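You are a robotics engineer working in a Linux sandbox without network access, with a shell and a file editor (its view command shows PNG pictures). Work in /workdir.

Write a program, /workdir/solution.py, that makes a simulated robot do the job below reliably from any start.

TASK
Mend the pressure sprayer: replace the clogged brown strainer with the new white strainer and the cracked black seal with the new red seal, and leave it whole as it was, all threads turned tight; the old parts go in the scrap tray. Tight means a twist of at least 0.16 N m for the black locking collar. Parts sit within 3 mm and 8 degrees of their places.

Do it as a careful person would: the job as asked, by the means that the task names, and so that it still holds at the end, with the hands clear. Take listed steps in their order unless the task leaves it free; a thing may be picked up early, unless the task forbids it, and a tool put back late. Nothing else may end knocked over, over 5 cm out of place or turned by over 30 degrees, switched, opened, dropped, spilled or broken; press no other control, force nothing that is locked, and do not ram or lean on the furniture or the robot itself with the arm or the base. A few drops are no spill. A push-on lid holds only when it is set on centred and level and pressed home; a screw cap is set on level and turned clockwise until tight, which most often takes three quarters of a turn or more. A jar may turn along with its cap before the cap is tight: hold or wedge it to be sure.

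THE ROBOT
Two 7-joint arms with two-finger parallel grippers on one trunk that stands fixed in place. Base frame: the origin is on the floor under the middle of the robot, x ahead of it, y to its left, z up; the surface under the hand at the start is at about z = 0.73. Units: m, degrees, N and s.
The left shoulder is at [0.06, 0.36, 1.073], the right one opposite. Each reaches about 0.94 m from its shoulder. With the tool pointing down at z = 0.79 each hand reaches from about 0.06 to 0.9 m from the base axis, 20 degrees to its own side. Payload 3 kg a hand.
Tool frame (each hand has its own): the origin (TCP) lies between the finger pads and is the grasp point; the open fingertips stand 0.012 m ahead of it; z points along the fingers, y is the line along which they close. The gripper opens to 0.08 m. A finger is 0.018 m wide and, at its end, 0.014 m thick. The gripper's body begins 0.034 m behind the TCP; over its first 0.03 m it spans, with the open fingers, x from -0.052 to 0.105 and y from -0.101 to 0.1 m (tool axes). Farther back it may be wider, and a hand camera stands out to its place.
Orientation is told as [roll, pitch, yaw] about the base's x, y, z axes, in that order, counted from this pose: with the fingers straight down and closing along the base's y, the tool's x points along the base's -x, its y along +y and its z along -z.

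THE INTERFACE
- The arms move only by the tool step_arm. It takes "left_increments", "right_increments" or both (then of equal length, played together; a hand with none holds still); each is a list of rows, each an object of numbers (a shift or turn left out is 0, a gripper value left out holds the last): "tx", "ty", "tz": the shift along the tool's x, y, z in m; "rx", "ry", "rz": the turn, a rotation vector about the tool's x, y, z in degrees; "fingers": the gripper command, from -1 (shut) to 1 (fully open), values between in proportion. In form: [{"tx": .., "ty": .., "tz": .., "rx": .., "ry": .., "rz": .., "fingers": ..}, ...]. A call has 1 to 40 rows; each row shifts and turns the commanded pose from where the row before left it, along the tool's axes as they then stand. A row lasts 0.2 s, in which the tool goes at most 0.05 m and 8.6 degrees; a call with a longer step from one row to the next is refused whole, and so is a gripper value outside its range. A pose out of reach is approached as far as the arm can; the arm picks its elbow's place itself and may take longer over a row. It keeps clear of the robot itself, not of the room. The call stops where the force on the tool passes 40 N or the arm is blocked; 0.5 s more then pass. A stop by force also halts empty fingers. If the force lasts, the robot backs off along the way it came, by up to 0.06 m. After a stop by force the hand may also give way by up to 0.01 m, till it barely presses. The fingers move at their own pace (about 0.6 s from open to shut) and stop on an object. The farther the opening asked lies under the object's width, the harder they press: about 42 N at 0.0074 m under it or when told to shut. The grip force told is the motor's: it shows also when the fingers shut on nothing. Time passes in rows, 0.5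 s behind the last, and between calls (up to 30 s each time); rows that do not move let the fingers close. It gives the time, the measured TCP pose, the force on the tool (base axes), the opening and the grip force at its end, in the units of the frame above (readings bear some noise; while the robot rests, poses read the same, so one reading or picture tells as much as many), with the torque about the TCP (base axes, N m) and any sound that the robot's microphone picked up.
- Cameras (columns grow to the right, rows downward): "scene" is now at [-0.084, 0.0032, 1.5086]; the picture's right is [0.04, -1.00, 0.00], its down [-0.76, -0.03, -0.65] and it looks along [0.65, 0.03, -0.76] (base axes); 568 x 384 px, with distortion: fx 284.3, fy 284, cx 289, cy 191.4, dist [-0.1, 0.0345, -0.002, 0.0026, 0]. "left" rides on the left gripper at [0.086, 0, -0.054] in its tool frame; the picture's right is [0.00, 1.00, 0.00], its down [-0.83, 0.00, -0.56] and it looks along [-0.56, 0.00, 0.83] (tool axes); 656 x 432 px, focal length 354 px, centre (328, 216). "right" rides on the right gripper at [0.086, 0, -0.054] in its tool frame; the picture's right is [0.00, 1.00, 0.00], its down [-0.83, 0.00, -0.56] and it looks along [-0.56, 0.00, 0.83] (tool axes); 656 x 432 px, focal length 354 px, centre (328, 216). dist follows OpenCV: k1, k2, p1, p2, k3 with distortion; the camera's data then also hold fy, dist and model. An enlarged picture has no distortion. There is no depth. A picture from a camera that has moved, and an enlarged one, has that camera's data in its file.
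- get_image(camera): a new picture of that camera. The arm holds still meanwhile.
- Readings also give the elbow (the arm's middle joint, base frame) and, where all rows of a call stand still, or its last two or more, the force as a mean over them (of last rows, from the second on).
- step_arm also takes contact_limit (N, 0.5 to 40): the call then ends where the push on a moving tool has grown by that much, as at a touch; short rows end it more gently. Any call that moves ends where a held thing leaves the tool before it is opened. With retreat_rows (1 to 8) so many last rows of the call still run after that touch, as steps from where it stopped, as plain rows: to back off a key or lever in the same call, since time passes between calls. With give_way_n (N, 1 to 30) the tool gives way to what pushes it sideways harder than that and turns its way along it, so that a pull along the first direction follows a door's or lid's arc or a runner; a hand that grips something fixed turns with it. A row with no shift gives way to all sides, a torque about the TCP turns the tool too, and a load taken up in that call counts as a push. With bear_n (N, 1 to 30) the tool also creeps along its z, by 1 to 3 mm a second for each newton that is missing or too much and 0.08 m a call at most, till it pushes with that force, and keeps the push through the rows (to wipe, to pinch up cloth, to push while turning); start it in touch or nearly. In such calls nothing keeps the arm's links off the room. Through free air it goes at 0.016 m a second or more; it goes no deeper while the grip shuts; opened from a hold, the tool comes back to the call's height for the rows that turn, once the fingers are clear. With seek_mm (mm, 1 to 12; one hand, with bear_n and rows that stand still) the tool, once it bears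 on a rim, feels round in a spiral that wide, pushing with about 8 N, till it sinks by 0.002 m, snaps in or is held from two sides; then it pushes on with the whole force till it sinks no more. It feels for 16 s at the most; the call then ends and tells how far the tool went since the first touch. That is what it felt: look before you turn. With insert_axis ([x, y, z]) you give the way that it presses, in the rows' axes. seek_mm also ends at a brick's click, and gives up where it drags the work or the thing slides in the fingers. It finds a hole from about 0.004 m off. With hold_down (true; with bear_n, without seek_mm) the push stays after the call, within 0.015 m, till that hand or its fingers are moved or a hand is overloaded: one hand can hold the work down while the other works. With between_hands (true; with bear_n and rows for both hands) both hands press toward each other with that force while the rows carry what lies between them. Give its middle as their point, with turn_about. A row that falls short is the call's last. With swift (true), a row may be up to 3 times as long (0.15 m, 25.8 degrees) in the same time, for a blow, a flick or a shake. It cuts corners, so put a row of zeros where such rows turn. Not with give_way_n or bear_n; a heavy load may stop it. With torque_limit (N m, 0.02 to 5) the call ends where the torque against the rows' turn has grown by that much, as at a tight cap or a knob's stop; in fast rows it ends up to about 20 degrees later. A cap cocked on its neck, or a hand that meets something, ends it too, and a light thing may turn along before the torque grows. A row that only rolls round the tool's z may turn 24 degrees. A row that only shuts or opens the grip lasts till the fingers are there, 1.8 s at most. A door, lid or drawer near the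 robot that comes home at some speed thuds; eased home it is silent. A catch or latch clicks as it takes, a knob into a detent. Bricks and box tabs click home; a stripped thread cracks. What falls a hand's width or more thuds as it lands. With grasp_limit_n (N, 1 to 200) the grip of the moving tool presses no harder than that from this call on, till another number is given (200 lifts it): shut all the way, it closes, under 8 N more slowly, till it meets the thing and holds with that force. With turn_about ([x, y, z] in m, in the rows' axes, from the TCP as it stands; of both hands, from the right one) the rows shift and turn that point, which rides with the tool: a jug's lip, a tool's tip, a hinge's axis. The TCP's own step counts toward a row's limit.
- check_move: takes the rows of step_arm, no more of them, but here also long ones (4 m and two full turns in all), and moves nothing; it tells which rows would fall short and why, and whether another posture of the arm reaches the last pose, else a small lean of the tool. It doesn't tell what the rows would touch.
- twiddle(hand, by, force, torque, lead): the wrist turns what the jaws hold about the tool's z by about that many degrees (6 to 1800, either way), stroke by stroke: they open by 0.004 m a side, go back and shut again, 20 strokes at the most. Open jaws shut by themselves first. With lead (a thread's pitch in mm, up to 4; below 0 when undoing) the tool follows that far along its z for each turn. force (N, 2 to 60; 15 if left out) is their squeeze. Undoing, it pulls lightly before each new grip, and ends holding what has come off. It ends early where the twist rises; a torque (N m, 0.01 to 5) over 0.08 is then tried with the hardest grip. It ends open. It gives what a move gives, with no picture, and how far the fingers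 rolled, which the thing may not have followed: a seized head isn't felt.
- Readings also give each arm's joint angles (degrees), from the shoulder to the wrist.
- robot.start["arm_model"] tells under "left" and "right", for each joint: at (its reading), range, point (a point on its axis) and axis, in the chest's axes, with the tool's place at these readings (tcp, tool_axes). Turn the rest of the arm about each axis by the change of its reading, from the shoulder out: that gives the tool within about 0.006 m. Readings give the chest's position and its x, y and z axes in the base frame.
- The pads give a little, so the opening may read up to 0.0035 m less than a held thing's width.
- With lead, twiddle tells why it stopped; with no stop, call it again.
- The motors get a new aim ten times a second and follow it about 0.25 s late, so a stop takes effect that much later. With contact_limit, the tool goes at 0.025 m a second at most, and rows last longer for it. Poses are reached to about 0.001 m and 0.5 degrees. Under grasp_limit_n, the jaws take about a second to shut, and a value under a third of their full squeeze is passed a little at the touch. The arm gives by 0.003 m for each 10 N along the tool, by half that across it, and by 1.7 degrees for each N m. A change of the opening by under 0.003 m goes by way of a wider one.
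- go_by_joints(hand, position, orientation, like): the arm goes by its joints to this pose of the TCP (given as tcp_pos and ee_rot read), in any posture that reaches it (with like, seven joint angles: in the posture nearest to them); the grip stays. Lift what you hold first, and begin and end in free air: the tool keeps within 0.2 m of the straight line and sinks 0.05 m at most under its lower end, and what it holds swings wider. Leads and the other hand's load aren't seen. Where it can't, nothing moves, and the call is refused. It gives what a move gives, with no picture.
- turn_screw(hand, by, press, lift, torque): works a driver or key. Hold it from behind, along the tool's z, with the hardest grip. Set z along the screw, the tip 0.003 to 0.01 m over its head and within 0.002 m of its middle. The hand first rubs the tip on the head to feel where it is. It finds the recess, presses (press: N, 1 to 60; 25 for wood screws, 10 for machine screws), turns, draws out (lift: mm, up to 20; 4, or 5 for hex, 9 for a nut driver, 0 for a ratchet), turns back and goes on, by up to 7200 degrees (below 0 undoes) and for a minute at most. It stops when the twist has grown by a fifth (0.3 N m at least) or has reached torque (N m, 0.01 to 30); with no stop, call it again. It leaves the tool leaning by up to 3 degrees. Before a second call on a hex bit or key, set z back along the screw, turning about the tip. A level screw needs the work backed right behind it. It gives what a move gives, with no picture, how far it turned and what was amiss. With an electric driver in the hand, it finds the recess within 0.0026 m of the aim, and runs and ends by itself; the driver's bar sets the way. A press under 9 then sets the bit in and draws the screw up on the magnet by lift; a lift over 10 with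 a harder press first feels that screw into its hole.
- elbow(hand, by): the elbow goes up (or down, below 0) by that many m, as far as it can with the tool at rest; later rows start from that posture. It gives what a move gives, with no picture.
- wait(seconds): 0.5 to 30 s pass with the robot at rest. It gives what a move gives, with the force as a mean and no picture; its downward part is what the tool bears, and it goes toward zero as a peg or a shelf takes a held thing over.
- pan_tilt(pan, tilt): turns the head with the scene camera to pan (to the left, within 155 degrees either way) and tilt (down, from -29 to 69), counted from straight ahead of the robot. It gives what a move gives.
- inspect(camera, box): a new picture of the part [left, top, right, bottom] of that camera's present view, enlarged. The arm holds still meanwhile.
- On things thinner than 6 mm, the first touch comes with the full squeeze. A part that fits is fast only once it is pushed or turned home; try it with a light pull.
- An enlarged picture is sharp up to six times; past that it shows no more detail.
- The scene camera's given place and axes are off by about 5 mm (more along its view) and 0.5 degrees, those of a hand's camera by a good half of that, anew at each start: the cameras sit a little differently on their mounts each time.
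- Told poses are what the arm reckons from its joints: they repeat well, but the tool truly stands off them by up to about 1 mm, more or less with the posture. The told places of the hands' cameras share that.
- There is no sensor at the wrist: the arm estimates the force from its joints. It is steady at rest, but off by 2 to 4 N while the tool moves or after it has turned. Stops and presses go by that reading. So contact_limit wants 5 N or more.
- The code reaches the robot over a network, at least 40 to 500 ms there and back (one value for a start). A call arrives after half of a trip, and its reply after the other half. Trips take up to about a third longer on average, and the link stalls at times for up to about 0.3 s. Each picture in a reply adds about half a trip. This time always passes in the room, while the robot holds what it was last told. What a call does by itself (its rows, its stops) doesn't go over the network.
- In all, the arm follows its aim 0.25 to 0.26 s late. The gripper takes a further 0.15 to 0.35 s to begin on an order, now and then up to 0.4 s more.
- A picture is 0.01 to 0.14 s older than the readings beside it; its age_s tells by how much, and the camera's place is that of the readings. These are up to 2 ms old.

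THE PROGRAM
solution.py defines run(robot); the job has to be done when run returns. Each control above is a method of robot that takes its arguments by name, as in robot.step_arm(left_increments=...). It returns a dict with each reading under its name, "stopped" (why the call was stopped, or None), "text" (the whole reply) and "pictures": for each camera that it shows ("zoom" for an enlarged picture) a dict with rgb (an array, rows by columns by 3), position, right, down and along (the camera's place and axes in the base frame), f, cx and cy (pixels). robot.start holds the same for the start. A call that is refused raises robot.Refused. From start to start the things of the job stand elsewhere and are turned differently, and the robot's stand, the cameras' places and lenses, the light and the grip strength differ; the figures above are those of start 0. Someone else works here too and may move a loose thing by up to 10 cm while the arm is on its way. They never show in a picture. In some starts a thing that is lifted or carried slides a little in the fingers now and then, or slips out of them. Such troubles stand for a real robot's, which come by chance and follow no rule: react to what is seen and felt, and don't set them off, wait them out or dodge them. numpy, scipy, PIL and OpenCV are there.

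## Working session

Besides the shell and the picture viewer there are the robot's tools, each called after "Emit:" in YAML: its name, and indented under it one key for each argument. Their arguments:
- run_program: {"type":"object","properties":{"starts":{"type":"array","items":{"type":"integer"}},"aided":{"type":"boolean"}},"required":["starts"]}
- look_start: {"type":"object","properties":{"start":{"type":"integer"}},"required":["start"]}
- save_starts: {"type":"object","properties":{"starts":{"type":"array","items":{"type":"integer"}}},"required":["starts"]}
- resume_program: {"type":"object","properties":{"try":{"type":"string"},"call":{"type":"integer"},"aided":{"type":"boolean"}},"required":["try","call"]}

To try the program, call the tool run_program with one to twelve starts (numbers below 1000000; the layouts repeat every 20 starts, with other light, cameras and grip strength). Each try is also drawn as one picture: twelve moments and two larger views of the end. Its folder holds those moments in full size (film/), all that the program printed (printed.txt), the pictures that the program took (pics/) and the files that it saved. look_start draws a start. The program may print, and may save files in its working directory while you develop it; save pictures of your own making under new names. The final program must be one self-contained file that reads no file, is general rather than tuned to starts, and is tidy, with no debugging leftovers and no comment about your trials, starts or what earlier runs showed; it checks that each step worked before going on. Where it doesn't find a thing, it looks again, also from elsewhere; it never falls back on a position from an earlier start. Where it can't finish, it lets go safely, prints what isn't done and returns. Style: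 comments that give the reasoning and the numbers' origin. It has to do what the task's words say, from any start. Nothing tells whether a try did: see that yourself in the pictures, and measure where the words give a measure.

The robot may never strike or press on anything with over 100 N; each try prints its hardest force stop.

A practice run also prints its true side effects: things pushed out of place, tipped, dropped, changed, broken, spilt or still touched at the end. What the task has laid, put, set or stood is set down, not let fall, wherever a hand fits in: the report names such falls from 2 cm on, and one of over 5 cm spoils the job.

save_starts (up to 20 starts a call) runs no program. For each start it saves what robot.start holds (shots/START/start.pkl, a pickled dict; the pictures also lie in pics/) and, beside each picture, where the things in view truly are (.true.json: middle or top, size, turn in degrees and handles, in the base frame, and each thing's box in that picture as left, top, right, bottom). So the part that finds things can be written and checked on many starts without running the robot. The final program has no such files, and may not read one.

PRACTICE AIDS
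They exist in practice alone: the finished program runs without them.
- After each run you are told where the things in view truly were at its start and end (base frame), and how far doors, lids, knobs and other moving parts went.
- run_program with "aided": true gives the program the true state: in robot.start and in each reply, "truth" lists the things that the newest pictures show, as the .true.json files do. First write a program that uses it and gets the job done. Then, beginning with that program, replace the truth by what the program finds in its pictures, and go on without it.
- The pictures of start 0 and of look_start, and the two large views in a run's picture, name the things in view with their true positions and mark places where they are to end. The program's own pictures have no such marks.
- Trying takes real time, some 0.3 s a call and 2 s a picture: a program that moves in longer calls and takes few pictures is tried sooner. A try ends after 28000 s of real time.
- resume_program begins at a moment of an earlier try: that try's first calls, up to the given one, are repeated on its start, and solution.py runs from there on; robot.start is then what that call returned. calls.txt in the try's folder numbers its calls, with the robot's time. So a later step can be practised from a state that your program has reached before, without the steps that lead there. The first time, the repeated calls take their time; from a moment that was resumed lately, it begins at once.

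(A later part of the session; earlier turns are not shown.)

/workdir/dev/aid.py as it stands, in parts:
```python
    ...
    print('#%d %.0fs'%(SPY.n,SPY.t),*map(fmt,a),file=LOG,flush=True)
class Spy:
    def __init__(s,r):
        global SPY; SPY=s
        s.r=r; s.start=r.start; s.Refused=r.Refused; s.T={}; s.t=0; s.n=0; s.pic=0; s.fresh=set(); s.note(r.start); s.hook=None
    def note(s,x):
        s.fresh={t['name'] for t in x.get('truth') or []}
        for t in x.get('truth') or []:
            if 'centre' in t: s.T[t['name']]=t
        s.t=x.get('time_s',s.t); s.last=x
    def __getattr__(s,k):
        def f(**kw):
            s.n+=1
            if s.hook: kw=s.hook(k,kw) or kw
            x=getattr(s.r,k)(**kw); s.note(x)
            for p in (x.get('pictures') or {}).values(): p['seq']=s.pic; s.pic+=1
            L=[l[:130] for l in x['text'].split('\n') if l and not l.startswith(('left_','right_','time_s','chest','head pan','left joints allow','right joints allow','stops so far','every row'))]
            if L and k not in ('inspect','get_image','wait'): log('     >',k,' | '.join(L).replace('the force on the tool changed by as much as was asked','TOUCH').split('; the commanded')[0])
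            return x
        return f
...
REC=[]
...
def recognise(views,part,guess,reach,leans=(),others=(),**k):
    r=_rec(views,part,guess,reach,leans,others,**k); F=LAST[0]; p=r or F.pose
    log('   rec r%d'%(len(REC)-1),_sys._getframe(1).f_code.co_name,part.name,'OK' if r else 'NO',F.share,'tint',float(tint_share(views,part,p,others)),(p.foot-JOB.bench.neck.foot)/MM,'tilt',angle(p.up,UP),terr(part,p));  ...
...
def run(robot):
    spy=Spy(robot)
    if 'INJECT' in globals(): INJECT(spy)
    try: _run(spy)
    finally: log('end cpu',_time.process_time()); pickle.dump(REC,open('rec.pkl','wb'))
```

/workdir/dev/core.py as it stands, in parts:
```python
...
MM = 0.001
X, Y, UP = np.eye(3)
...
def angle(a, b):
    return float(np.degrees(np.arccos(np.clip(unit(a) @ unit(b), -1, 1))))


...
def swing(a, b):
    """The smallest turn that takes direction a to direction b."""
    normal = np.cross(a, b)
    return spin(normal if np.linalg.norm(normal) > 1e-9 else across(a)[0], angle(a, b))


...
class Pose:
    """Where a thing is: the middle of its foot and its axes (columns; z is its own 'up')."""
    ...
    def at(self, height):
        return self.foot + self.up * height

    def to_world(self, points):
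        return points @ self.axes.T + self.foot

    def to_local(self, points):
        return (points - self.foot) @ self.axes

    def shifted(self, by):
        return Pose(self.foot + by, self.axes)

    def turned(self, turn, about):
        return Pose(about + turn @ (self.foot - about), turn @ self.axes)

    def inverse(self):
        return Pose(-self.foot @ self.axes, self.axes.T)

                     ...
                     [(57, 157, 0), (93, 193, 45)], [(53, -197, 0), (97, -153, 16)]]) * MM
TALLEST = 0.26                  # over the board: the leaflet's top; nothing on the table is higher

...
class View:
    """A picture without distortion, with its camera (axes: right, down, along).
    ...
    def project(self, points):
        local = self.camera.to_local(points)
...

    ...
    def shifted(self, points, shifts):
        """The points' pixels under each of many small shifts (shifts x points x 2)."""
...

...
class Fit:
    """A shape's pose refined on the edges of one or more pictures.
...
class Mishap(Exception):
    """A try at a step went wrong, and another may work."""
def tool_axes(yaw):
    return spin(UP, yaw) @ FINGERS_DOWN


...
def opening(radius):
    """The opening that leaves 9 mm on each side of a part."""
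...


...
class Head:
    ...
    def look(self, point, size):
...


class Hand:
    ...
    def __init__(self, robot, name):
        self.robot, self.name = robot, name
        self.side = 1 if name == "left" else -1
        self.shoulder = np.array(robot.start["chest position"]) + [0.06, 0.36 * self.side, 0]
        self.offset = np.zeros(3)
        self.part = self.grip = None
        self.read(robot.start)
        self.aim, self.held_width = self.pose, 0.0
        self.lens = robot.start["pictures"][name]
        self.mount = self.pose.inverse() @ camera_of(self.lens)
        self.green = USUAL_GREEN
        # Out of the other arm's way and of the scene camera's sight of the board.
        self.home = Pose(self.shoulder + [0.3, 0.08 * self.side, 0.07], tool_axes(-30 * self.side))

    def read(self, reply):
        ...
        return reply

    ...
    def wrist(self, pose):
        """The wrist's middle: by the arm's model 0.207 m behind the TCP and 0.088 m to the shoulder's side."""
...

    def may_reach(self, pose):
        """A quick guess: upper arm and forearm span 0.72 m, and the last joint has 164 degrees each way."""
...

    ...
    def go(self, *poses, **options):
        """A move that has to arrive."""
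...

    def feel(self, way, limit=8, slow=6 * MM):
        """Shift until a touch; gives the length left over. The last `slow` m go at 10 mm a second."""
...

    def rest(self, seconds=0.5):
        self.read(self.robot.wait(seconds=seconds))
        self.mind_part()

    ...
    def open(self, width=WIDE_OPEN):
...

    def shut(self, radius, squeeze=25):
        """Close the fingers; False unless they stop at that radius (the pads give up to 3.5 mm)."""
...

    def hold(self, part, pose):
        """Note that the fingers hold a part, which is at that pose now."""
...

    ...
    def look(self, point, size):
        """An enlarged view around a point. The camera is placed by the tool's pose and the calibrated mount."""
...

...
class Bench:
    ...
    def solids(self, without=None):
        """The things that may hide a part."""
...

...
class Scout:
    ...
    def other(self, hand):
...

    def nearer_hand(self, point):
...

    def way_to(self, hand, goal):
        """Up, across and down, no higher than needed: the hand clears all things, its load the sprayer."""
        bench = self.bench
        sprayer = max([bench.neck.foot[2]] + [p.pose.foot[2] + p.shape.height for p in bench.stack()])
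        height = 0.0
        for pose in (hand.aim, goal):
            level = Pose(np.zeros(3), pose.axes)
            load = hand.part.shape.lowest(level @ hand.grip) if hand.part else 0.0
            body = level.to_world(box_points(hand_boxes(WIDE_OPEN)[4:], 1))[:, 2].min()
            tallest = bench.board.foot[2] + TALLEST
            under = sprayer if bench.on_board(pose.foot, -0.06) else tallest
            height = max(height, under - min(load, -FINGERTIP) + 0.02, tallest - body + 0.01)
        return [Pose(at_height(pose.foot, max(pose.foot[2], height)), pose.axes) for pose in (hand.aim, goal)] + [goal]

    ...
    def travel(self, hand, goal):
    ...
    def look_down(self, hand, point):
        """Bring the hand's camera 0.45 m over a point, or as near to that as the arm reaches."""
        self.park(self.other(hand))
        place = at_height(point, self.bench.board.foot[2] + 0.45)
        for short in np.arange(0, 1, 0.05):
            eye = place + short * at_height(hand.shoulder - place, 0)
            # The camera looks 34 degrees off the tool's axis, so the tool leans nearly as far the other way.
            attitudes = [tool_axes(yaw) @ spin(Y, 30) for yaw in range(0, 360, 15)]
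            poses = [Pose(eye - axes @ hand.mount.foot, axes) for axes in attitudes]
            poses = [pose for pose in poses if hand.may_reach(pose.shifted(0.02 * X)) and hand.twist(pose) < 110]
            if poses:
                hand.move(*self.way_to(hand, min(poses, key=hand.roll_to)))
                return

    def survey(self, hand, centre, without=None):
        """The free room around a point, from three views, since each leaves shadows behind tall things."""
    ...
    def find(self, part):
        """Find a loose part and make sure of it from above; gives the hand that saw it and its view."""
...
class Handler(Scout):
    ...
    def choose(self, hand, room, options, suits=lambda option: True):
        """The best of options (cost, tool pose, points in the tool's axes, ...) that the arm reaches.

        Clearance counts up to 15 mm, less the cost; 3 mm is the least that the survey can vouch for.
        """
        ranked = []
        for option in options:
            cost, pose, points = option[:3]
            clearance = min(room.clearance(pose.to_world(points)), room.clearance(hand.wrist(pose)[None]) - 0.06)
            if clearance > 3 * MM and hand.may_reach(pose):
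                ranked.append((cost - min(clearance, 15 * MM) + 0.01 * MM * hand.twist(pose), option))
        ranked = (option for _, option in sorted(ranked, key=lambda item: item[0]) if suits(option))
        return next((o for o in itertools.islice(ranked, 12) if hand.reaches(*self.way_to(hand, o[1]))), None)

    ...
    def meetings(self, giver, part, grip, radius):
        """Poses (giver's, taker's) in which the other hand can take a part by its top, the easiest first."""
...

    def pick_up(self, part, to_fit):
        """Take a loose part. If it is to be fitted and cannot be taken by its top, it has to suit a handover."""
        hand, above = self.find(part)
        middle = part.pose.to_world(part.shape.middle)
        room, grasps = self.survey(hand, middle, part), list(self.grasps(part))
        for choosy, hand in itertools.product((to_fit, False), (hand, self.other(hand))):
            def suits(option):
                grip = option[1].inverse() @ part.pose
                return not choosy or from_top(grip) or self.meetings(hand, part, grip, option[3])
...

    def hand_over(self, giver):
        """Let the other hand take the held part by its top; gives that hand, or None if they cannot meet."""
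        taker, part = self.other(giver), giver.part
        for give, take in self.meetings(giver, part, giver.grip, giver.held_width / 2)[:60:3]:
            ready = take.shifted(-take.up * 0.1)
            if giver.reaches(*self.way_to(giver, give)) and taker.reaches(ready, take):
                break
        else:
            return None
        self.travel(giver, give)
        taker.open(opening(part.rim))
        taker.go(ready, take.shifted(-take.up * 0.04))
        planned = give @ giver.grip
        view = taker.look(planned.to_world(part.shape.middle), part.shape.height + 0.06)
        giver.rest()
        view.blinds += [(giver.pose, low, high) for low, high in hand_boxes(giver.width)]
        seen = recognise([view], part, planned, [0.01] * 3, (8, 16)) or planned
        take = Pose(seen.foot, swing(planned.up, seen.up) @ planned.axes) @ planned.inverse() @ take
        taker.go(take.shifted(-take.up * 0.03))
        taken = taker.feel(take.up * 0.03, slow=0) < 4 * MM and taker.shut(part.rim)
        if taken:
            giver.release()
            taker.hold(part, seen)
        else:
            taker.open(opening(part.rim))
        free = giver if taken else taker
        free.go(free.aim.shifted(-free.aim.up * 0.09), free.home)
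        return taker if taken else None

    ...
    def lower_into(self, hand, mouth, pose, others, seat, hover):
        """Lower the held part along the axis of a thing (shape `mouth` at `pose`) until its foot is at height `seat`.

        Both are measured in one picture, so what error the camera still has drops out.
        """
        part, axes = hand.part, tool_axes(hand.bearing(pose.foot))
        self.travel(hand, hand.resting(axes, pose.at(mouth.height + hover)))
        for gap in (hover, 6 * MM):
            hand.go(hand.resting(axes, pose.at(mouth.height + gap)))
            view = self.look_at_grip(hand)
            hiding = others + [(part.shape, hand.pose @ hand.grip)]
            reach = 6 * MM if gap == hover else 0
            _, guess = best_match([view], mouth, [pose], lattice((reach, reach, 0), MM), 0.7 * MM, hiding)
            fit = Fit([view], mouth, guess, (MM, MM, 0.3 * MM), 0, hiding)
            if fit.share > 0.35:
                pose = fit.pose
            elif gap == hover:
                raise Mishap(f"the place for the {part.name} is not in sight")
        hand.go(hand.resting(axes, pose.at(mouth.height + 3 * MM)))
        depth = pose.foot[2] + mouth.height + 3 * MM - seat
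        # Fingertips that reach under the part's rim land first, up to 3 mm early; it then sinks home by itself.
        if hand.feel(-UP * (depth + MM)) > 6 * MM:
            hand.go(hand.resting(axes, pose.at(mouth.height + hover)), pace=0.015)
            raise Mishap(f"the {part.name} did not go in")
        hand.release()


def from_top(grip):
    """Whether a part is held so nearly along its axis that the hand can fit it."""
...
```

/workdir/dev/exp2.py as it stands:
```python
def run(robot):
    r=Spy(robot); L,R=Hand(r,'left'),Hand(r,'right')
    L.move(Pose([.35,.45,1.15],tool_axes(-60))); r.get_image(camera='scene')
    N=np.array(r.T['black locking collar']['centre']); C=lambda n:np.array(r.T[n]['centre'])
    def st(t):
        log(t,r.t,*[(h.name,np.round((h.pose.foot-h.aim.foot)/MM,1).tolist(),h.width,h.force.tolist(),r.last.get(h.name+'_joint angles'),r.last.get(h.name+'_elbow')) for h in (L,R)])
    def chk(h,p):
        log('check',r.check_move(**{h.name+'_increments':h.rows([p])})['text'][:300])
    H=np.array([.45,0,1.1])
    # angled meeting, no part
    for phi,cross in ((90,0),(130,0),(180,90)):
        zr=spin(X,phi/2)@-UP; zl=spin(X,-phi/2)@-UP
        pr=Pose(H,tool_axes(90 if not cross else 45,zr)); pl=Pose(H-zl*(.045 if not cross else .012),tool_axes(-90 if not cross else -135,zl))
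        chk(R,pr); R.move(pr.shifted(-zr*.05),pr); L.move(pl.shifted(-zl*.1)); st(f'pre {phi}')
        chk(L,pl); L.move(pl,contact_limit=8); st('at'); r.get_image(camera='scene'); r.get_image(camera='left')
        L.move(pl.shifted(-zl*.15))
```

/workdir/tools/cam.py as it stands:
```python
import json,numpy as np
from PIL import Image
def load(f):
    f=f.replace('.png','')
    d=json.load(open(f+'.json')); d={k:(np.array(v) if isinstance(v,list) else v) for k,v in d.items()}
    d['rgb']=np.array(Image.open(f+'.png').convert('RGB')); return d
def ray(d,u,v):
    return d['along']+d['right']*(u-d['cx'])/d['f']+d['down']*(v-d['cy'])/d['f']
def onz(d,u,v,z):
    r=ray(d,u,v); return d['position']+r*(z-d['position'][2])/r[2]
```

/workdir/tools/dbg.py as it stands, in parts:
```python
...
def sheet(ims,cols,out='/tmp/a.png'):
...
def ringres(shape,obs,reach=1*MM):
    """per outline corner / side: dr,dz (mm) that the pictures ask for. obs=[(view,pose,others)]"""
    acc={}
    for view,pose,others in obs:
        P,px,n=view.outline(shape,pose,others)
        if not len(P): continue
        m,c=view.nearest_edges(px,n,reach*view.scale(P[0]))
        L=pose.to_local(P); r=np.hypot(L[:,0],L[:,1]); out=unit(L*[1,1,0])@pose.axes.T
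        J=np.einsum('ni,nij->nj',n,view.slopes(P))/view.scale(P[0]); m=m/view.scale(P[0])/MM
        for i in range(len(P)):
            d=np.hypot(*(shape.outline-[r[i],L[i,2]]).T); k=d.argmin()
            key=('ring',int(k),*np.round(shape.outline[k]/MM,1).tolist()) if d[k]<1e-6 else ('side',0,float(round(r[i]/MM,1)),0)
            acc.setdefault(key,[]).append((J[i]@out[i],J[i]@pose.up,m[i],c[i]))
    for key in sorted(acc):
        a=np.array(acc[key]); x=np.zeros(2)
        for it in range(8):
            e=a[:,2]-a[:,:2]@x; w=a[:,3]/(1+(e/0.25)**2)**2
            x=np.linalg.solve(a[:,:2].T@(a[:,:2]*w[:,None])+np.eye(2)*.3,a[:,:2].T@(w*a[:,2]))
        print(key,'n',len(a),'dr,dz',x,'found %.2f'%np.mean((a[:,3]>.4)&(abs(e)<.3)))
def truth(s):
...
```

View /workdir/runs/013_start0/film.png

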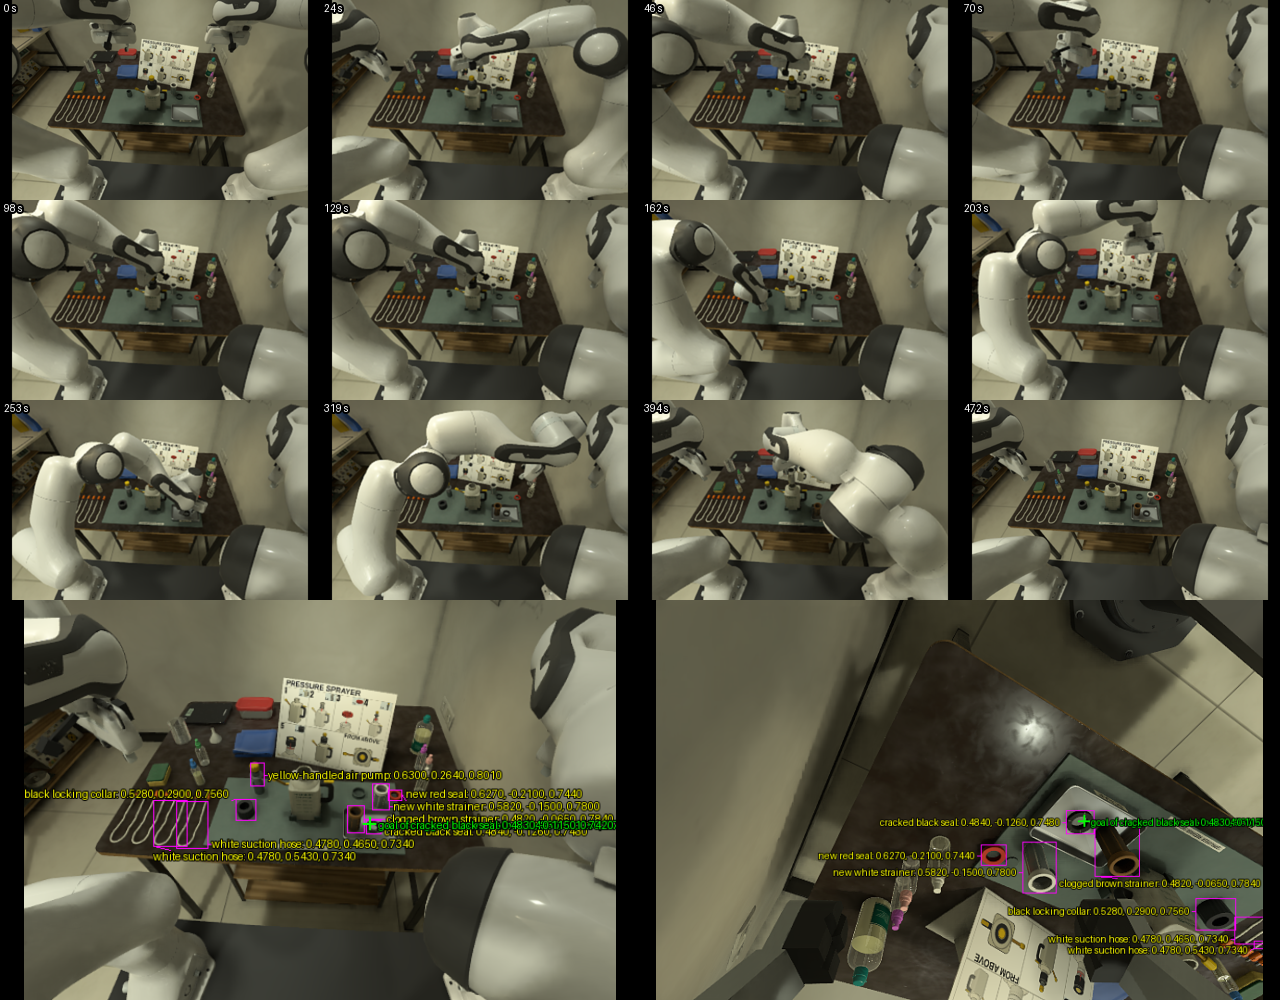

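```bash
cd /workdir && cat > /tmp/t10.py <<'E'
from dbg import *
ims=[]
for s in (0,3,11,16):
    d=pickle.load(open(f'shots/{s}/start.pkl','rb')); p=d['pictures']['scene']; v=View(p)
    K=np.array([[p['f'],0,p['cx']],[0,p['fy'],p['cy']],[0,0,1]]); im=cv2.undistort(p['rgb'],K,np.array(p['dist'])); im=(255*(im/255)**.6).astype('uint8')
    for y in (-.7,-.8,-.9,-1.0,-1.1,1.0,1.4):
        P=v.project(np.array([[.6,y,0],[1.6,y,0]])).astype(int); cv2.line(im,tuple(P[0]),tuple(P[1]),(0,255,0)); cv2.putText(im,str(y),tuple(P[0]+[0,int(-y*150)-100 if y<0 else 0]),0,.35,(255,255,0))
    print(s,truth(s)['black locking collar']['centre']); ims.append(im)
sheet(ims,2)
E
./py /tmp/t10.py
```

```text
0 [0.555, 0.09, 0.922]
3 [0.505, 0.14, 0.922]
11 [0.405, 0.14, 0.922]
16 [0.405, 0.14, 0.922]
```

View /tmp/a.png

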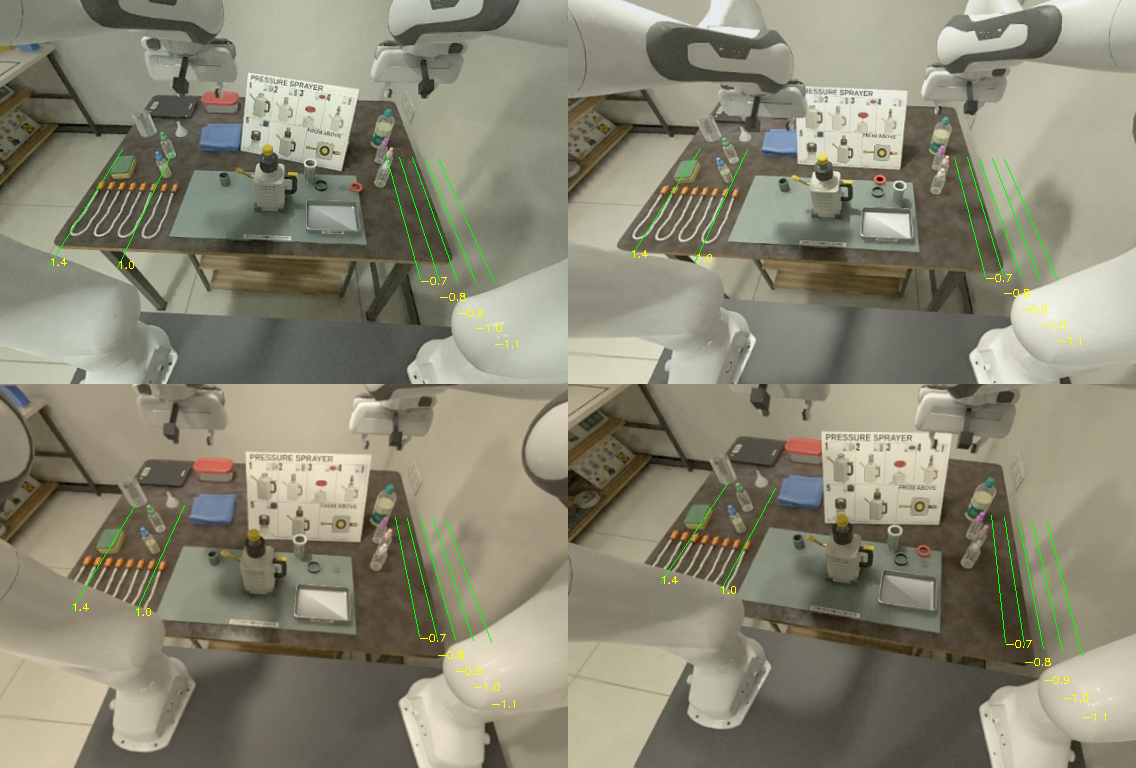

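```bash
cd /workdir && cat > /tmp/t10.py <<'E'
from dbg import *
ims=[]
for s in (0,3):
    d=pickle.load(open(f'shots/{s}/start.pkl','rb')); p=d['pictures']['scene']; v=View(p)
    K=np.array([[p['f'],0,p['cx']],[0,p['fy'],p['cy']],[0,0,1]]); im=cv2.undistort(p['rgb'],K,np.array(p['dist'])); im=(255*(im/255)**.6).astype('uint8')
    im=cv2.resize(im,None,fx=4,fy=4,interpolation=cv2.INTER_CUBIC)
    for y in (-.55,-.6,-.65,-.7):
        for x in (.4,.5):
            P=((v.project(np.array([x,y,0]))+.5)*4).astype(int); cv2.circle(im,tuple(P),2,(0,255,0),-1)
        cv2.putText(im,'%d'%(-y*100),tuple(P+[-8,-8]),0,.4,(255,255,0))
    ims.append(im[1000:1330,1450:1850])
    print(d['right_elbow'],d['right_joint angles'])
print(json.dumps(d['arm_model']['right'])[:1500])
sheet(ims,2)
E
./py /tmp/t10.py; python3 - <<'E'
import pickle,numpy as np
for s in range(20):
    d=pickle.load(open(f'/workdir/shots/{s}/start.pkl','rb')); print(s,np.round(d['right_tcp_pos'],2),np.round(d['right_elbow'],2),end=' | ')
E
```

```text
[0.1419, -0.3471, 1.389] [5.1, 0.1, 3.9, 110.3, 0.0, 69.6, 9.0]
[0.131, -0.342, 1.3911] [8.5, -1.7, 5.5, 116.8, 0.2, 64.9, 13.9]
{"at": [8.45, -1.68, 5.49, 116.79, 0.18, 64.87, 13.87], "range": [[-164.0, 164.0], [-99.0, 99.0], [-164.0, 164.0], [6.0, 174.0], [-164.0, 164.0], [-33.0, 179.0], [-209.0, 119.0]], "point": [[0.06, -0.36, 0.0], [0.06, -0.36, 0.0], [0.0508, -0.3614, 0.3159], [0.1309, -0.3415, 0.3183], [0.5024, -0.2495, 0.23], [0.5024, -0.2495, 0.23], [0.5878, -0.2284, 0.123]], "axis": [[0.0, 0.0, 1.0], [-0.147, 0.9891, 0.0], [-0.029, -0.0043, 0.9996], [-0.241, 0.9705, -0.0028], [0.8791, 0.217, -0.4244], [-0.2397, 0.9708, 0.0], [0.0003, 0.0001, -1.0]], "slides": [false, false, false, false, false, false, false], "tcp": [0.5879, -0.2284, 0.023], "tool_axes":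 [[-1.0, 0.0, -0.0003], [0.0, 1.0, 0.0001], [0.0003, 0.0001, -1.0]]}
0 [ 0.61 -0.27  1.13] [ 0.14 -0.35  1.39] | 1 [ 0.54 -0.19  1.17] [ 0.08 -0.34  1.4 ] | 2 [ 0.57 -0.14  1.14] [ 0.13 -0.33  1.39] | 3 [ 0.59 -0.23  1.1 ] [ 0.13 -0.34  1.39] | 4 [ 0.61 -0.17  1.15] [ 0.15 -0.33  1.38] | 5 [ 0.6  -0.29  1.14] [ 0.12 -0.35  1.39] | 6 [ 0.59 -0.25  1.09] [ 0.13 -0.34  1.39] | 7 [ 0.53 -0.16  1.12] [ 0.09 -0.34  1.4 ] | 8 [ 0.55 -0.13  1.09] [ 0.13 -0.33  1.39] | 9 [ 0.53 -0.18  1.18] [ 0.07 -0.35  1.4 ] | 10 [ 0.52 -0.19  1.14] [ 0.07 -0.35  1.4 ] | 11 [ 0.66 -0.2   1.1 ] [ 0.2  -0.33  1.37] | 12 [ 0.62 -0.29  1.1 ] [ 0.15 -0.35  1.39] | 13 [ 0.49 -0.19  1.13] [ 0.04 -0.35  1.4 ] | 14 [ 0.52 -0.22  1.14] [ 0.06 -0.35  1.4 ] | 15 [ 0.46 -0.23  1.11] [ 0.01 -0.36  1.4 ] | 16 [ 0.56 -0.11  1.11] [ 0.13 -0.32  1.39] | 17 [ 0.49 -0.2   1.1 ] [ 0.05 -0.35  1.4 ] | 18 [ 0.54 -0.11  1.13] [ 0.11 -0.33  1.39] | 19 [ 0.51 -0.16  1.14] [ 0.07 -0.35  1.4 ] | 
```

View /tmp/a.png

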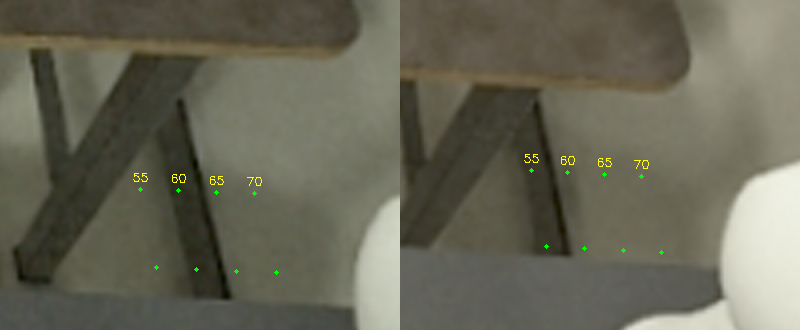

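```bash
cd /workdir
cat > tools/ed.py <<'E'
def sub(f,a,b,n=1):
    p='/workdir/'+f; s=open(p).read(); assert s.count(a)>=1 and (n==0 or s.count(a)==n),(f,s.count(a),a[:70]); open(p,'w').write(s.replace(a,b))
def cut(f,a,b,new):
    p='/workdir/'+f; s=open(p).read(); i=s.index(a); j=s.index(b,i+1) if b else len(s); open(p,'w').write(s[:i]+new+s[j:])
A,B,C,D,E,F=['src/%s.py'%n for n in 'a_head b_shapes c_vision d_hands e_bench f_job'.split()]
E
./py - <<'EOF'
from ed import *
sub(B,'TALLEST = 0.26 ','WALL = -0.69                    # the room\'s wall, to the right of the table\nTALLEST = 0.26 ')
sub(D,'''        self.home = Pose(self.shoulder + [0.3, 0.08 * self.side, 0.07], tool_axes(-30 * self.side))''','''        self.home = Pose(self.shoulder + [0.27, 0.01 * self.side, 0.09], tool_axes(-60 * self.side))''')
sub(D,'''        self.read(self.robot.wait(seconds=seconds))
''','''        """Let the arm settle. Counting the next move from where it truly is takes out the servos' lag."""
        self.read(self.robot.wait(seconds=seconds))
        self.aim = self.pose
''')
sub(F,'''    def way_to(self''','''    def may_take(self, hand, pose):
        """Whether a pose seems in reach, with hand and wrist (0.11 m in radius) off the wall and the parked hand."""
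        body = np.array([pose.at(-0.07), hand.wrist(pose)])
        return (hand.may_reach(pose) and self.bench.board.to_local(body)[:, 1].min() > WALL + 0.15
                and np.linalg.norm(body - self.other(hand).home.at(-0.12), axis=1).min() > 0.26)

    def way_to(self''')
sub(F,"if hand.may_reach(pose.shifted(0.02 * X)) and","if self.may_take(hand, pose) and")
sub(F,"clearance > 3 * MM and hand.may_reach(pose)","clearance > 3 * MM and self.may_take(hand, pose)")
cut(F,'    def pick_up(','    def hand_over(','''    def plan_grasp(self, part, room, to_fit):
        """The hand, its pose and the radius held. A part to be fitted is taken by its top, or to suit a handover."""
        nearer, grasps = self.nearer_hand(part.pose.foot), list(self.grasps(part))
        for choosy, hand in itertools.product((to_fit, False), (nearer, self.other(nearer))):
            def suits(option):
                grip = option[1].inverse() @ part.pose
                return not choosy or from_top(grip) or self.meetings(hand, part, grip, option[3])
            choice = self.choose(hand, room, grasps, suits)
            if choice:
                return hand, choice[1], choice[3]
        raise Mishap(f"no hand can get at the {part.name}")

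    def pick_up(self, part, to_fit):
        """Find a loose part and take it; gives the hand that holds it."""
        hand, above = self.find(part)
        room, others = self.survey(hand, part.pose.to_world(part.shape.middle), part), self.bench.solids(part)
        for _ in range(3):
            hand, pose, radius = self.plan_grasp(part, room, to_fit)
            hand.open(opening(radius))
            self.travel(hand, pose.shifted(UP * 0.045))
            # A last look from close by: it is more exact, and the part may have been moved meanwhile.
            planned = part.pose
            close = hand.look(planned.to_world(part.shape.middle), part.shape.height + 0.07)
            seen = recognise([close], part, planned, [8 * MM] * 3, (8, 16), others)
            if not seen:
                raise Mishap(f"the {part.name} is no longer where it was")
            part.pose = Fit([above, close], part.shape, seen, 2 * MM, 3, others, MM).pose
            held_at = UP * planned.to_local(pose.foot)[2]
            correction = part.pose.to_world(held_at) - planned.to_world(held_at)
            if np.linalg.norm(correction) < 5 * MM and angle(part.pose.up, planned.up) < 4:
                break
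        pose = pose.turned(swing(planned.up, part.pose.up), pose.foot).shifted(np.maximum(correction, [-1, -1, -MM]))
        hand.go(pose.shifted(UP * 0.04))
        if hand.feel(-UP * 0.04, slow=0) > 4 * MM or not hand.shut(radius):
            hand.open(opening(radius))
            raise Mishap(f"the fingers did not close on the {part.name}")
        hand.hold(part, part.pose)
        return hand

''')
sub(F,'''        # Fingertips that reach under the part's rim land first, up to 3 mm early; it then sinks home by itself.
        if hand.feel(-UP * (depth + MM)) > 6 * MM:''','''        # Fingertips that reach under the part's rim land first, a few mm early; it then sinks home by itself.
        if hand.feel(-UP * (depth + MM), slow=8 * MM) > 10 * MM:''')
sub('dev/aid.py',"        s.t=x.get('time_s',s.t); s.last=x\n","""        s.t=x.get('time_s',s.t); s.last=x
        if 'left_elbow' in x: TRACK.append([s.n,s.t]+[v for h in ('left','right') for k in ('_tcp_pos','_elbow','_joint angles') for v in x[h+k]])
""")
sub('dev/aid.py',"class Spy:","TRACK=[]\nclass Spy:")
sub('dev/aid.py',"pickle.dump(REC,open('rec.pkl','wb'))","pickle.dump(REC,open('rec.pkl','wb')); np.save('track.npy',np.array(TRACK))")
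EOF
./mk
```

```text
1668 /workdir/solution.py
```

Emit:
run_program:
  starts: [0,7,11,18]
  aided: true

```text
start 0: the program ran to its end; ended at 684 s after 377 calls; force stops 0; side effects: pressed on wall back with the arm or base; picture: runs/014_start0/film.png
truly, at the start (base frame, m): new white strainer middle [0.665, -0.042, 0.78], turned 158.0 degrees; new red seal middle [0.627, -0.21, 0.744], turned -49.0 degrees; yellow-handled air pump middle [0.555, 0.09, 0.917], turned -90.0 degrees; black locking collar middle [0.555, 0.09, 0.922], turned -90.0 degrees; scrap tray top [0.483, -0.115, 0.742], turned -90.0 degrees; white spray button middle [0.662, -0.305, 0.839], slid to -0.0 (shut 0.0, open 0.005); white spray head middle [0.662, -0.305, 0.807], turned 70.0 degrees; pink spray button middle [0.732, -0.332, 0.837], slid to -0.0 (shut 0.0, open 0.005); pink spray head middle [0.732, -0.332, 0.805], turned -140.0 degrees; purple spray button middle [0.789, -0.323, 0.837], slid to -0.0 (shut 0.0, open 0.005); purple spray head middle [0.789, -0.323, 0.805], turned -30.0 degrees; white-topped spray bottle middle [0.662, -0.305, 0.777], turned 70.0 degrees; pressure sprayer tank middle [0.555, 0.097, 0.826], turned -90.0 degrees; flip lid of the solution bottle middle [0.894, -0.339, 0.893], turned to -0.0 degrees (shut 0.0, open 150.0); dip tube of the white head middle [0.662, -0.301, 0.756], turned to -0.1 degrees (shut -32.0, open 32.0); teal cap middle [0.894, -0.339, 0.883], turned 160.0 degrees
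truly, at the end (base frame, m): new white strainer middle [0.555, 0.09, 0.881], turned -157.0 degrees; yellow-handled air pump middle [0.554, 0.09, 0.917], turned -13.0 degrees; black locking collar middle [0.555, 0.09, 0.922], turned 4.0 degrees; clogged brown strainer middle [0.482, -0.065, 0.784], turned -148.0 degrees; cracked black seal middle [0.483, -0.125, 0.748], turned -88.0 degrees; scrap tray top [0.483, -0.115, 0.742], turned -90.0 degrees; scrap tray middle [0.483, -0.115, 0.753], turned -90.0 degrees; white spray button middle [0.662, -0.305, 0.839], slid to -0.0 (shut 0.0, open 0.005); white spray head middle [0.662, -0.305, 0.807], turned 70.0 degrees; white-topped spray bottle middle [0.662, -0.305, 0.777], turned 70.0 degrees
truly, parts that move: white spray button slides from 0 (shut) to 5 (open) mm: -0 at the start, -0 to -0 on the way, -0 at the end; pink spray button slides from 0 (shut) to 5 (open) mm: -0 at the start, -0 to -0 on the way, -0 at the end; purple spray button slides from 0 (shut) to 5 (open) mm: -0 at the start, -0 to -0 on the way, -0 at the end; flip lid of the solution bottle turns from 0 (shut) to 150 (open) degrees: -0 at the start, -0 to -0 on the way, -0 at the end; dip tube of the white head turns from -32 (shut) to 32 (open) degrees: -0.1 at the start, -0.1 to -0.1 on the way, -0.1 at the end; blue spray button slides from 0 (shut) to 5 (open) mm: -0 at the start, -0 to -0 on the way, -0 at the end; green spray button slides from 0 (shut) to 5 (open) mm: -0 at the start, -0 to -0 on the way, -0 at the end; dip tube of the pink head turns from -32 (shut) to 32 (open) degrees: -0.1 at the start, -0.1 to -0.1 on the way, -0.1 at the end
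The sprayer is mended and the old parts are in the scrap tray.

start 7: the program ran to its end; ended at 412 s after 270 calls; force stops 0; side effects: none; picture: runs/014_start7/film.png
truly, at the start (base frame, m): new white strainer middle [0.708, -0.218, 0.751], turned -145.0 degrees; new red seal middle [0.604, -0.132, 0.744], turned 47.0 degrees; yellow-handled air pump middle [0.555, 0.14, 0.917], turned -90.0 degrees; black locking collar middle [0.555, 0.14, 0.922], turned -90.0 degrees; scrap tray top [0.483, -0.065, 0.742], turned -90.0 degrees; white spray button middle [0.662, -0.255, 0.839], slid to -0.0 (shut 0.0, open 0.005); white spray head middle [0.662, -0.255, 0.807], turned 69.0 degrees; pressure sprayer tank middle [0.555, 0.147, 0.826], turned -90.0 degrees; pink spray button middle [0.734, -0.286, 0.837], slid to -0.0 (shut 0.0, open 0.005); pink spray head middle [0.734, -0.286, 0.805], turned -144.0 degrees; white-topped spray bottle middle [0.662, -0.255, 0.777], turned 69.0 degrees; scrap tray middle [0.483, -0.065, 0.753], turned -90.0 degrees; dip tube of the white head middle [0.662, -0.251, 0.756], turned to -0.1 degrees (shut -32.0, open 32.0); purple spray button middle [0.789, -0.273, 0.837], slid to -0.0 (shut 0.0, open 0.005); purple spray head middle [0.789, -0.273, 0.805], turned -30.0 degrees; pink-topped spray bottle middle [0.734, -0.286, 0.776], turned -144.0 degrees
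truly, at the end (base frame, m): new white strainer middle [0.708, -0.218, 0.751], turned -145.0 degrees; new red seal middle [0.604, -0.132, 0.744], turned 47.0 degrees; yellow-handled air pump middle [0.629, 0.315, 0.801], turned -68.0 degrees; black locking collar middle [0.523, 0.339, 0.756], turned 159.0 degrees; clogged brown strainer middle [0.463, -0.015, 0.784], turned -149.0 degrees; cracked black seal middle [0.483, -0.065, 0.748], turned -88.0 degrees; scrap tray top [0.483, -0.065, 0.742], turned -90.0 degrees; white spray button middle [0.662, -0.255, 0.839], slid to -0.0 (shut 0.0, open 0.005); white spray head middle [0.662, -0.255, 0.807], turned 69.0 degrees; pink spray button middle [0.734, -0.286, 0.837], slid to -0.0 (shut 0.0, open 0.005); pink spray head middle [0.734, -0.286, 0.805], turned -144.0 degrees; purple spray button middle [0.789, -0.273, 0.837], slid to -0.0 (shut 0.0, open 0.005); white-topped spray bottle middle [0.662, -0.255, 0.777], turned 69.0 degrees; dip tube of the white head middle [0.662, -0.251, 0.756], turned to -0.1 degrees (shut -32.0, open 32.0); purple spray head middle [0.789, -0.273, 0.805], turned -30.0 degrees; pink-topped spray bottle middle [0.734, -0.286, 0.776], turned -144.0 degrees
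truly, parts that move: white spray button slides from 0 (shut) to 5 (open) mm: -0 at the start, -0 to -0 on the way, -0 at the end; pink spray button slides from 0 (shut) to 5 (open) mm: -0 at the start, -0 to -0 on the way, -0 at the end; dip tube of the white head turns from -32 (shut) to 32 (open) degrees: -0.1 at the start, -0.1 to -0.1 on the way, -0.1 at the end; purple spray button slides from 0 (shut) to 5 (open) mm: -0 at the start, -0 to -0 on the way, -0 at the end; blue spray button slides from 0 (shut) to 5 (open) mm: -0 at the start, -0 to -0 on the way, -0 at the end; green spray button slides from 0 (shut) to 5 (open) mm: -0 at the start, -0 to -0 on the way, -0 at the end; dip tube of the pink head turns from -32 (shut) to 32 (open) degrees: -0 at the start, -0 to -0 on the way, -0 at the end; flip lid of the solution bottle turns from 0 (shut) to 150 (open) degrees: -0 at the start, -0 to -0 on the way, -0 at the end
no hand can get at the new strainer; trying again
no hand can get at the new strainer; trying again
no hand can get at the new strainer; trying again
no hand can get at the new strainer; trying again
no hand can get at the new strainer; giving up
Stopped: no hand can get at the new strainer. Not done: fit the new strainer, fit the new seal, put back the pump, put back the collar, tighten the collar.

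start 11: the program ran to its end; ended at 289 s after 182 calls; force stops 2, the hardest at 42 N; side effects: pressed on wall back with the arm or base; picture: runs/014_start11/film.png
truly, at the start (base frame, m): new white strainer middle [0.536, 0.019, 0.78], turned -8.0 degrees; new red seal middle [0.502, 0.146, 0.744], turned 136.0 degrees; yellow-handled air pump middle [0.405, 0.14, 0.917], turned -90.0 degrees; black locking collar middle [0.405, 0.14, 0.922], turned -90.0 degrees; scrap tray top [0.333, -0.065, 0.742], turned -90.0 degrees; flip lid of the solution bottle middle [0.744, -0.289, 0.893], turned to -0.0 degrees (shut 0.0, open 150.0); teal cap middle [0.744, -0.289, 0.883], turned 160.0 degrees; purple spray button middle [0.639, -0.273, 0.837], slid to -0.0 (shut 0.0, open 0.005); pink spray button middle [0.582, -0.282, 0.837], slid to -0.0 (shut 0.0, open 0.005); purple spray head middle [0.639, -0.273, 0.805], turned -30.0 degrees; pink spray head middle [0.582, -0.282, 0.805], turned -140.0 degrees; white spray head middle [0.512, -0.255, 0.807], turned 70.0 degrees; solution bottle middle [0.744, -0.289, 0.808], turned 160.0 degrees; purple-topped spray bottle middle [0.639, -0.273, 0.776], turned -30.0 degrees; pink-topped spray bottle middle [0.582, -0.282, 0.776], turned -140.0 degrees; dip tube of the purple head middle [0.635, -0.274, 0.756], turned to -0.1 degrees (shut -32.0, open 32.0)
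truly, at the end (base frame, m): new white strainer middle [0.536, 0.019, 0.78], turned -8.0 degrees; new red seal middle [0.502, 0.146, 0.744], turned 136.0 degrees; yellow-handled air pump middle [0.48, 0.314, 0.801], turned -62.0 degrees; black locking collar middle [0.375, 0.341, 0.756], turned 169.0 degrees; clogged brown strainer middle [0.404, 0.14, 0.881], turned -89.0 degrees; cracked black seal middle [0.317, 0.379, 0.744], turned -102.0 degrees; scrap tray top [0.333, -0.065, 0.742], turned -90.0 degrees; scrap tray middle [0.333, -0.065, 0.753], turned -90.0 degrees; pressure sprayer tank middle [0.405, 0.147, 0.826], turned -89.0 degrees; white spray head middle [0.512, -0.255, 0.807], turned 70.0 degrees; white-topped spray bottle middle [0.512, -0.255, 0.777], turned 70.0 degrees; sprayer repair board middle [0.395, 0.14, 0.756], turned -90.0 degrees; blue spray button middle [0.52, 0.55, 0.837], slid to -0.0 (shut 0.0, open 0.005); blue spray head middle [0.52, 0.55, 0.805], turned 0.0 degrees; pressure sprayer leaflet middle [0.712, 0.008, 0.863], turned -88.0 degrees
truly, parts that move: flip lid of the solution bottle turns from 0 (shut) to 150 (open) degrees: -0 at the start, -0 to -0 on the way, -0 at the end; purple spray button slides from 0 (shut) to 5 (open) mm: -0 at the start, -0 to -0 on the way, -0 at the end; pink spray button slides from 0 (shut) to 5 (open) mm: -0 at the start, -0 to -0 on the way, -0 at the end; dip tube of the purple head turns from -32 (shut) to 32 (open) degrees: -0.1 at the start, -0.1 to -0.1 on the way, -0.1 at the end; blue spray button slides from 0 (shut) to 5 (open) mm: -0 at the start, -0 to -0 on the way, -0 at the end; white spray button slides from 0 (shut) to 5 (open) mm: -0 at the start, -0 to -0 on the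 way, -0 at the end; dip tube of the white head turns from -32 (shut) to 32 (open) degrees: -0.1 at the start, -0.1 to -0.1 on the way, -0.1 at the end; green spray button slides from 0 (shut) to 5 (open) mm: -0 at the start, -0 to -0 on the way, -0 at the end
Stopped: there is no room to put the old seal down. Not done: scrap the old seal, scrap the old strainer, fit the new strainer, fit the new seal, put back the pump, put back the collar, tighten the collar.

start 18: the program ran to its end; ended at 641 s after 370 calls; force stops 0; side effects: none; picture: runs/014_start18/film.png
truly, at the start (base frame, m): new white strainer middle [0.5, 0.008, 0.78], turned -12.0 degrees; new red seal middle [0.482, -0.186, 0.74], turned 162.0 degrees; yellow-handled air pump middle [0.405, 0.14, 0.917], turned -90.0 degrees; black locking collar middle [0.405, 0.14, 0.922], turned -90.0 degrees; scrap tray top [0.333, -0.065, 0.742], turned -90.0 degrees; white spray button middle [0.512, -0.255, 0.839], slid to -0.0 (shut 0.0, open 0.005); white spray head middle [0.512, -0.255, 0.807], turned 70.0 degrees; pink spray button middle [0.582, -0.282, 0.837], slid to -0.0 (shut 0.0, open 0.005); purple spray button middle [0.639, -0.273, 0.837], slid to -0.0 (shut 0.0, open 0.005); pressure sprayer tank middle [0.405, 0.147, 0.826], turned -90.0 degrees; pink spray head middle [0.582, -0.282, 0.805], turned -140.0 degrees; flip lid of the solution bottle middle [0.744, -0.289, 0.893], turned to -0.0 degrees (shut 0.0, open 150.0); purple spray head middle [0.639, -0.273, 0.805], turned -30.0 degrees; teal cap middle [0.744, -0.289, 0.883], turned 160.0 degrees; white-topped spray bottle middle [0.512, -0.255, 0.777], turned 70.0 degrees; dip tube of the white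 head middle [0.512, -0.251, 0.756], turned to -0.1 degrees (shut -32.0, open 32.0)
truly, at the end (base frame, m): new white strainer middle [0.405, 0.14, 0.881], turned -44.0 degrees; new red seal middle [0.405, 0.14, 0.926], turned -85.0 degrees; yellow-handled air pump middle [0.404, 0.14, 0.917], turned -9.0 degrees; black locking collar middle [0.405, 0.14, 0.922], turned -3.0 degrees; clogged brown strainer middle [0.333, -0.017, 0.784], turned -134.0 degrees; cracked black seal middle [0.333, -0.075, 0.748], turned 151.0 degrees; scrap tray top [0.333, -0.065, 0.742], turned -90.0 degrees; white spray button middle [0.512, -0.255, 0.839], slid to -0.0 (shut 0.0, open 0.005); white spray head middle [0.512, -0.255, 0.807], turned 70.0 degrees; blue spray button middle [0.52, 0.55, 0.837], slid to -0.0 (shut 0.0, open 0.005); pink spray button middle [0.582, -0.282, 0.837], slid to -0.0 (shut 0.0, open 0.005); pressure sprayer tank middle [0.405, 0.147, 0.826], turned -89.0 degrees; blue spray head middle [0.52, 0.55, 0.805], turned 0.0 degrees; pink spray head middle [0.582, -0.282, 0.805], turned -140.0 degrees
truly, parts that move: white spray button slides from 0 (shut) to 5 (open) mm: -0 at the start, -0 to -0 on the way, -0 at the end; pink spray button slides from 0 (shut) to 5 (open) mm: -0 at the start, -0 to -0 on the way, -0 at the end; purple spray button slides from 0 (shut) to 5 (open) mm: -0 at the start, -0 to -0 on the way, -0 at the end; flip lid of the solution bottle turns from 0 (shut) to 150 (open) degrees: -0 at the start, -0 to -0 on the way, -0 at the end; dip tube of the white head turns from -32 (shut) to 32 (open) degrees: -0.1 at the start, -0.1 to -0.1 on the way, -0.1 at the end; blue spray button slides from 0 (shut) to 5 (open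) mm: -0 at the start, -0 to -0 on the way, -0 at the end; green spray button slides from 0 (shut) to 5 (open) mm: -0 at the start, -0 to -0 on the way, -0 at the end; dip tube of the pink head turns from -32 (shut) to 32 (open) degrees: -0.1 at the start, -0.1 to -0.1 on the way, -0.1 at the end
The sprayer is mended and the old parts are in the scrap tray.
```

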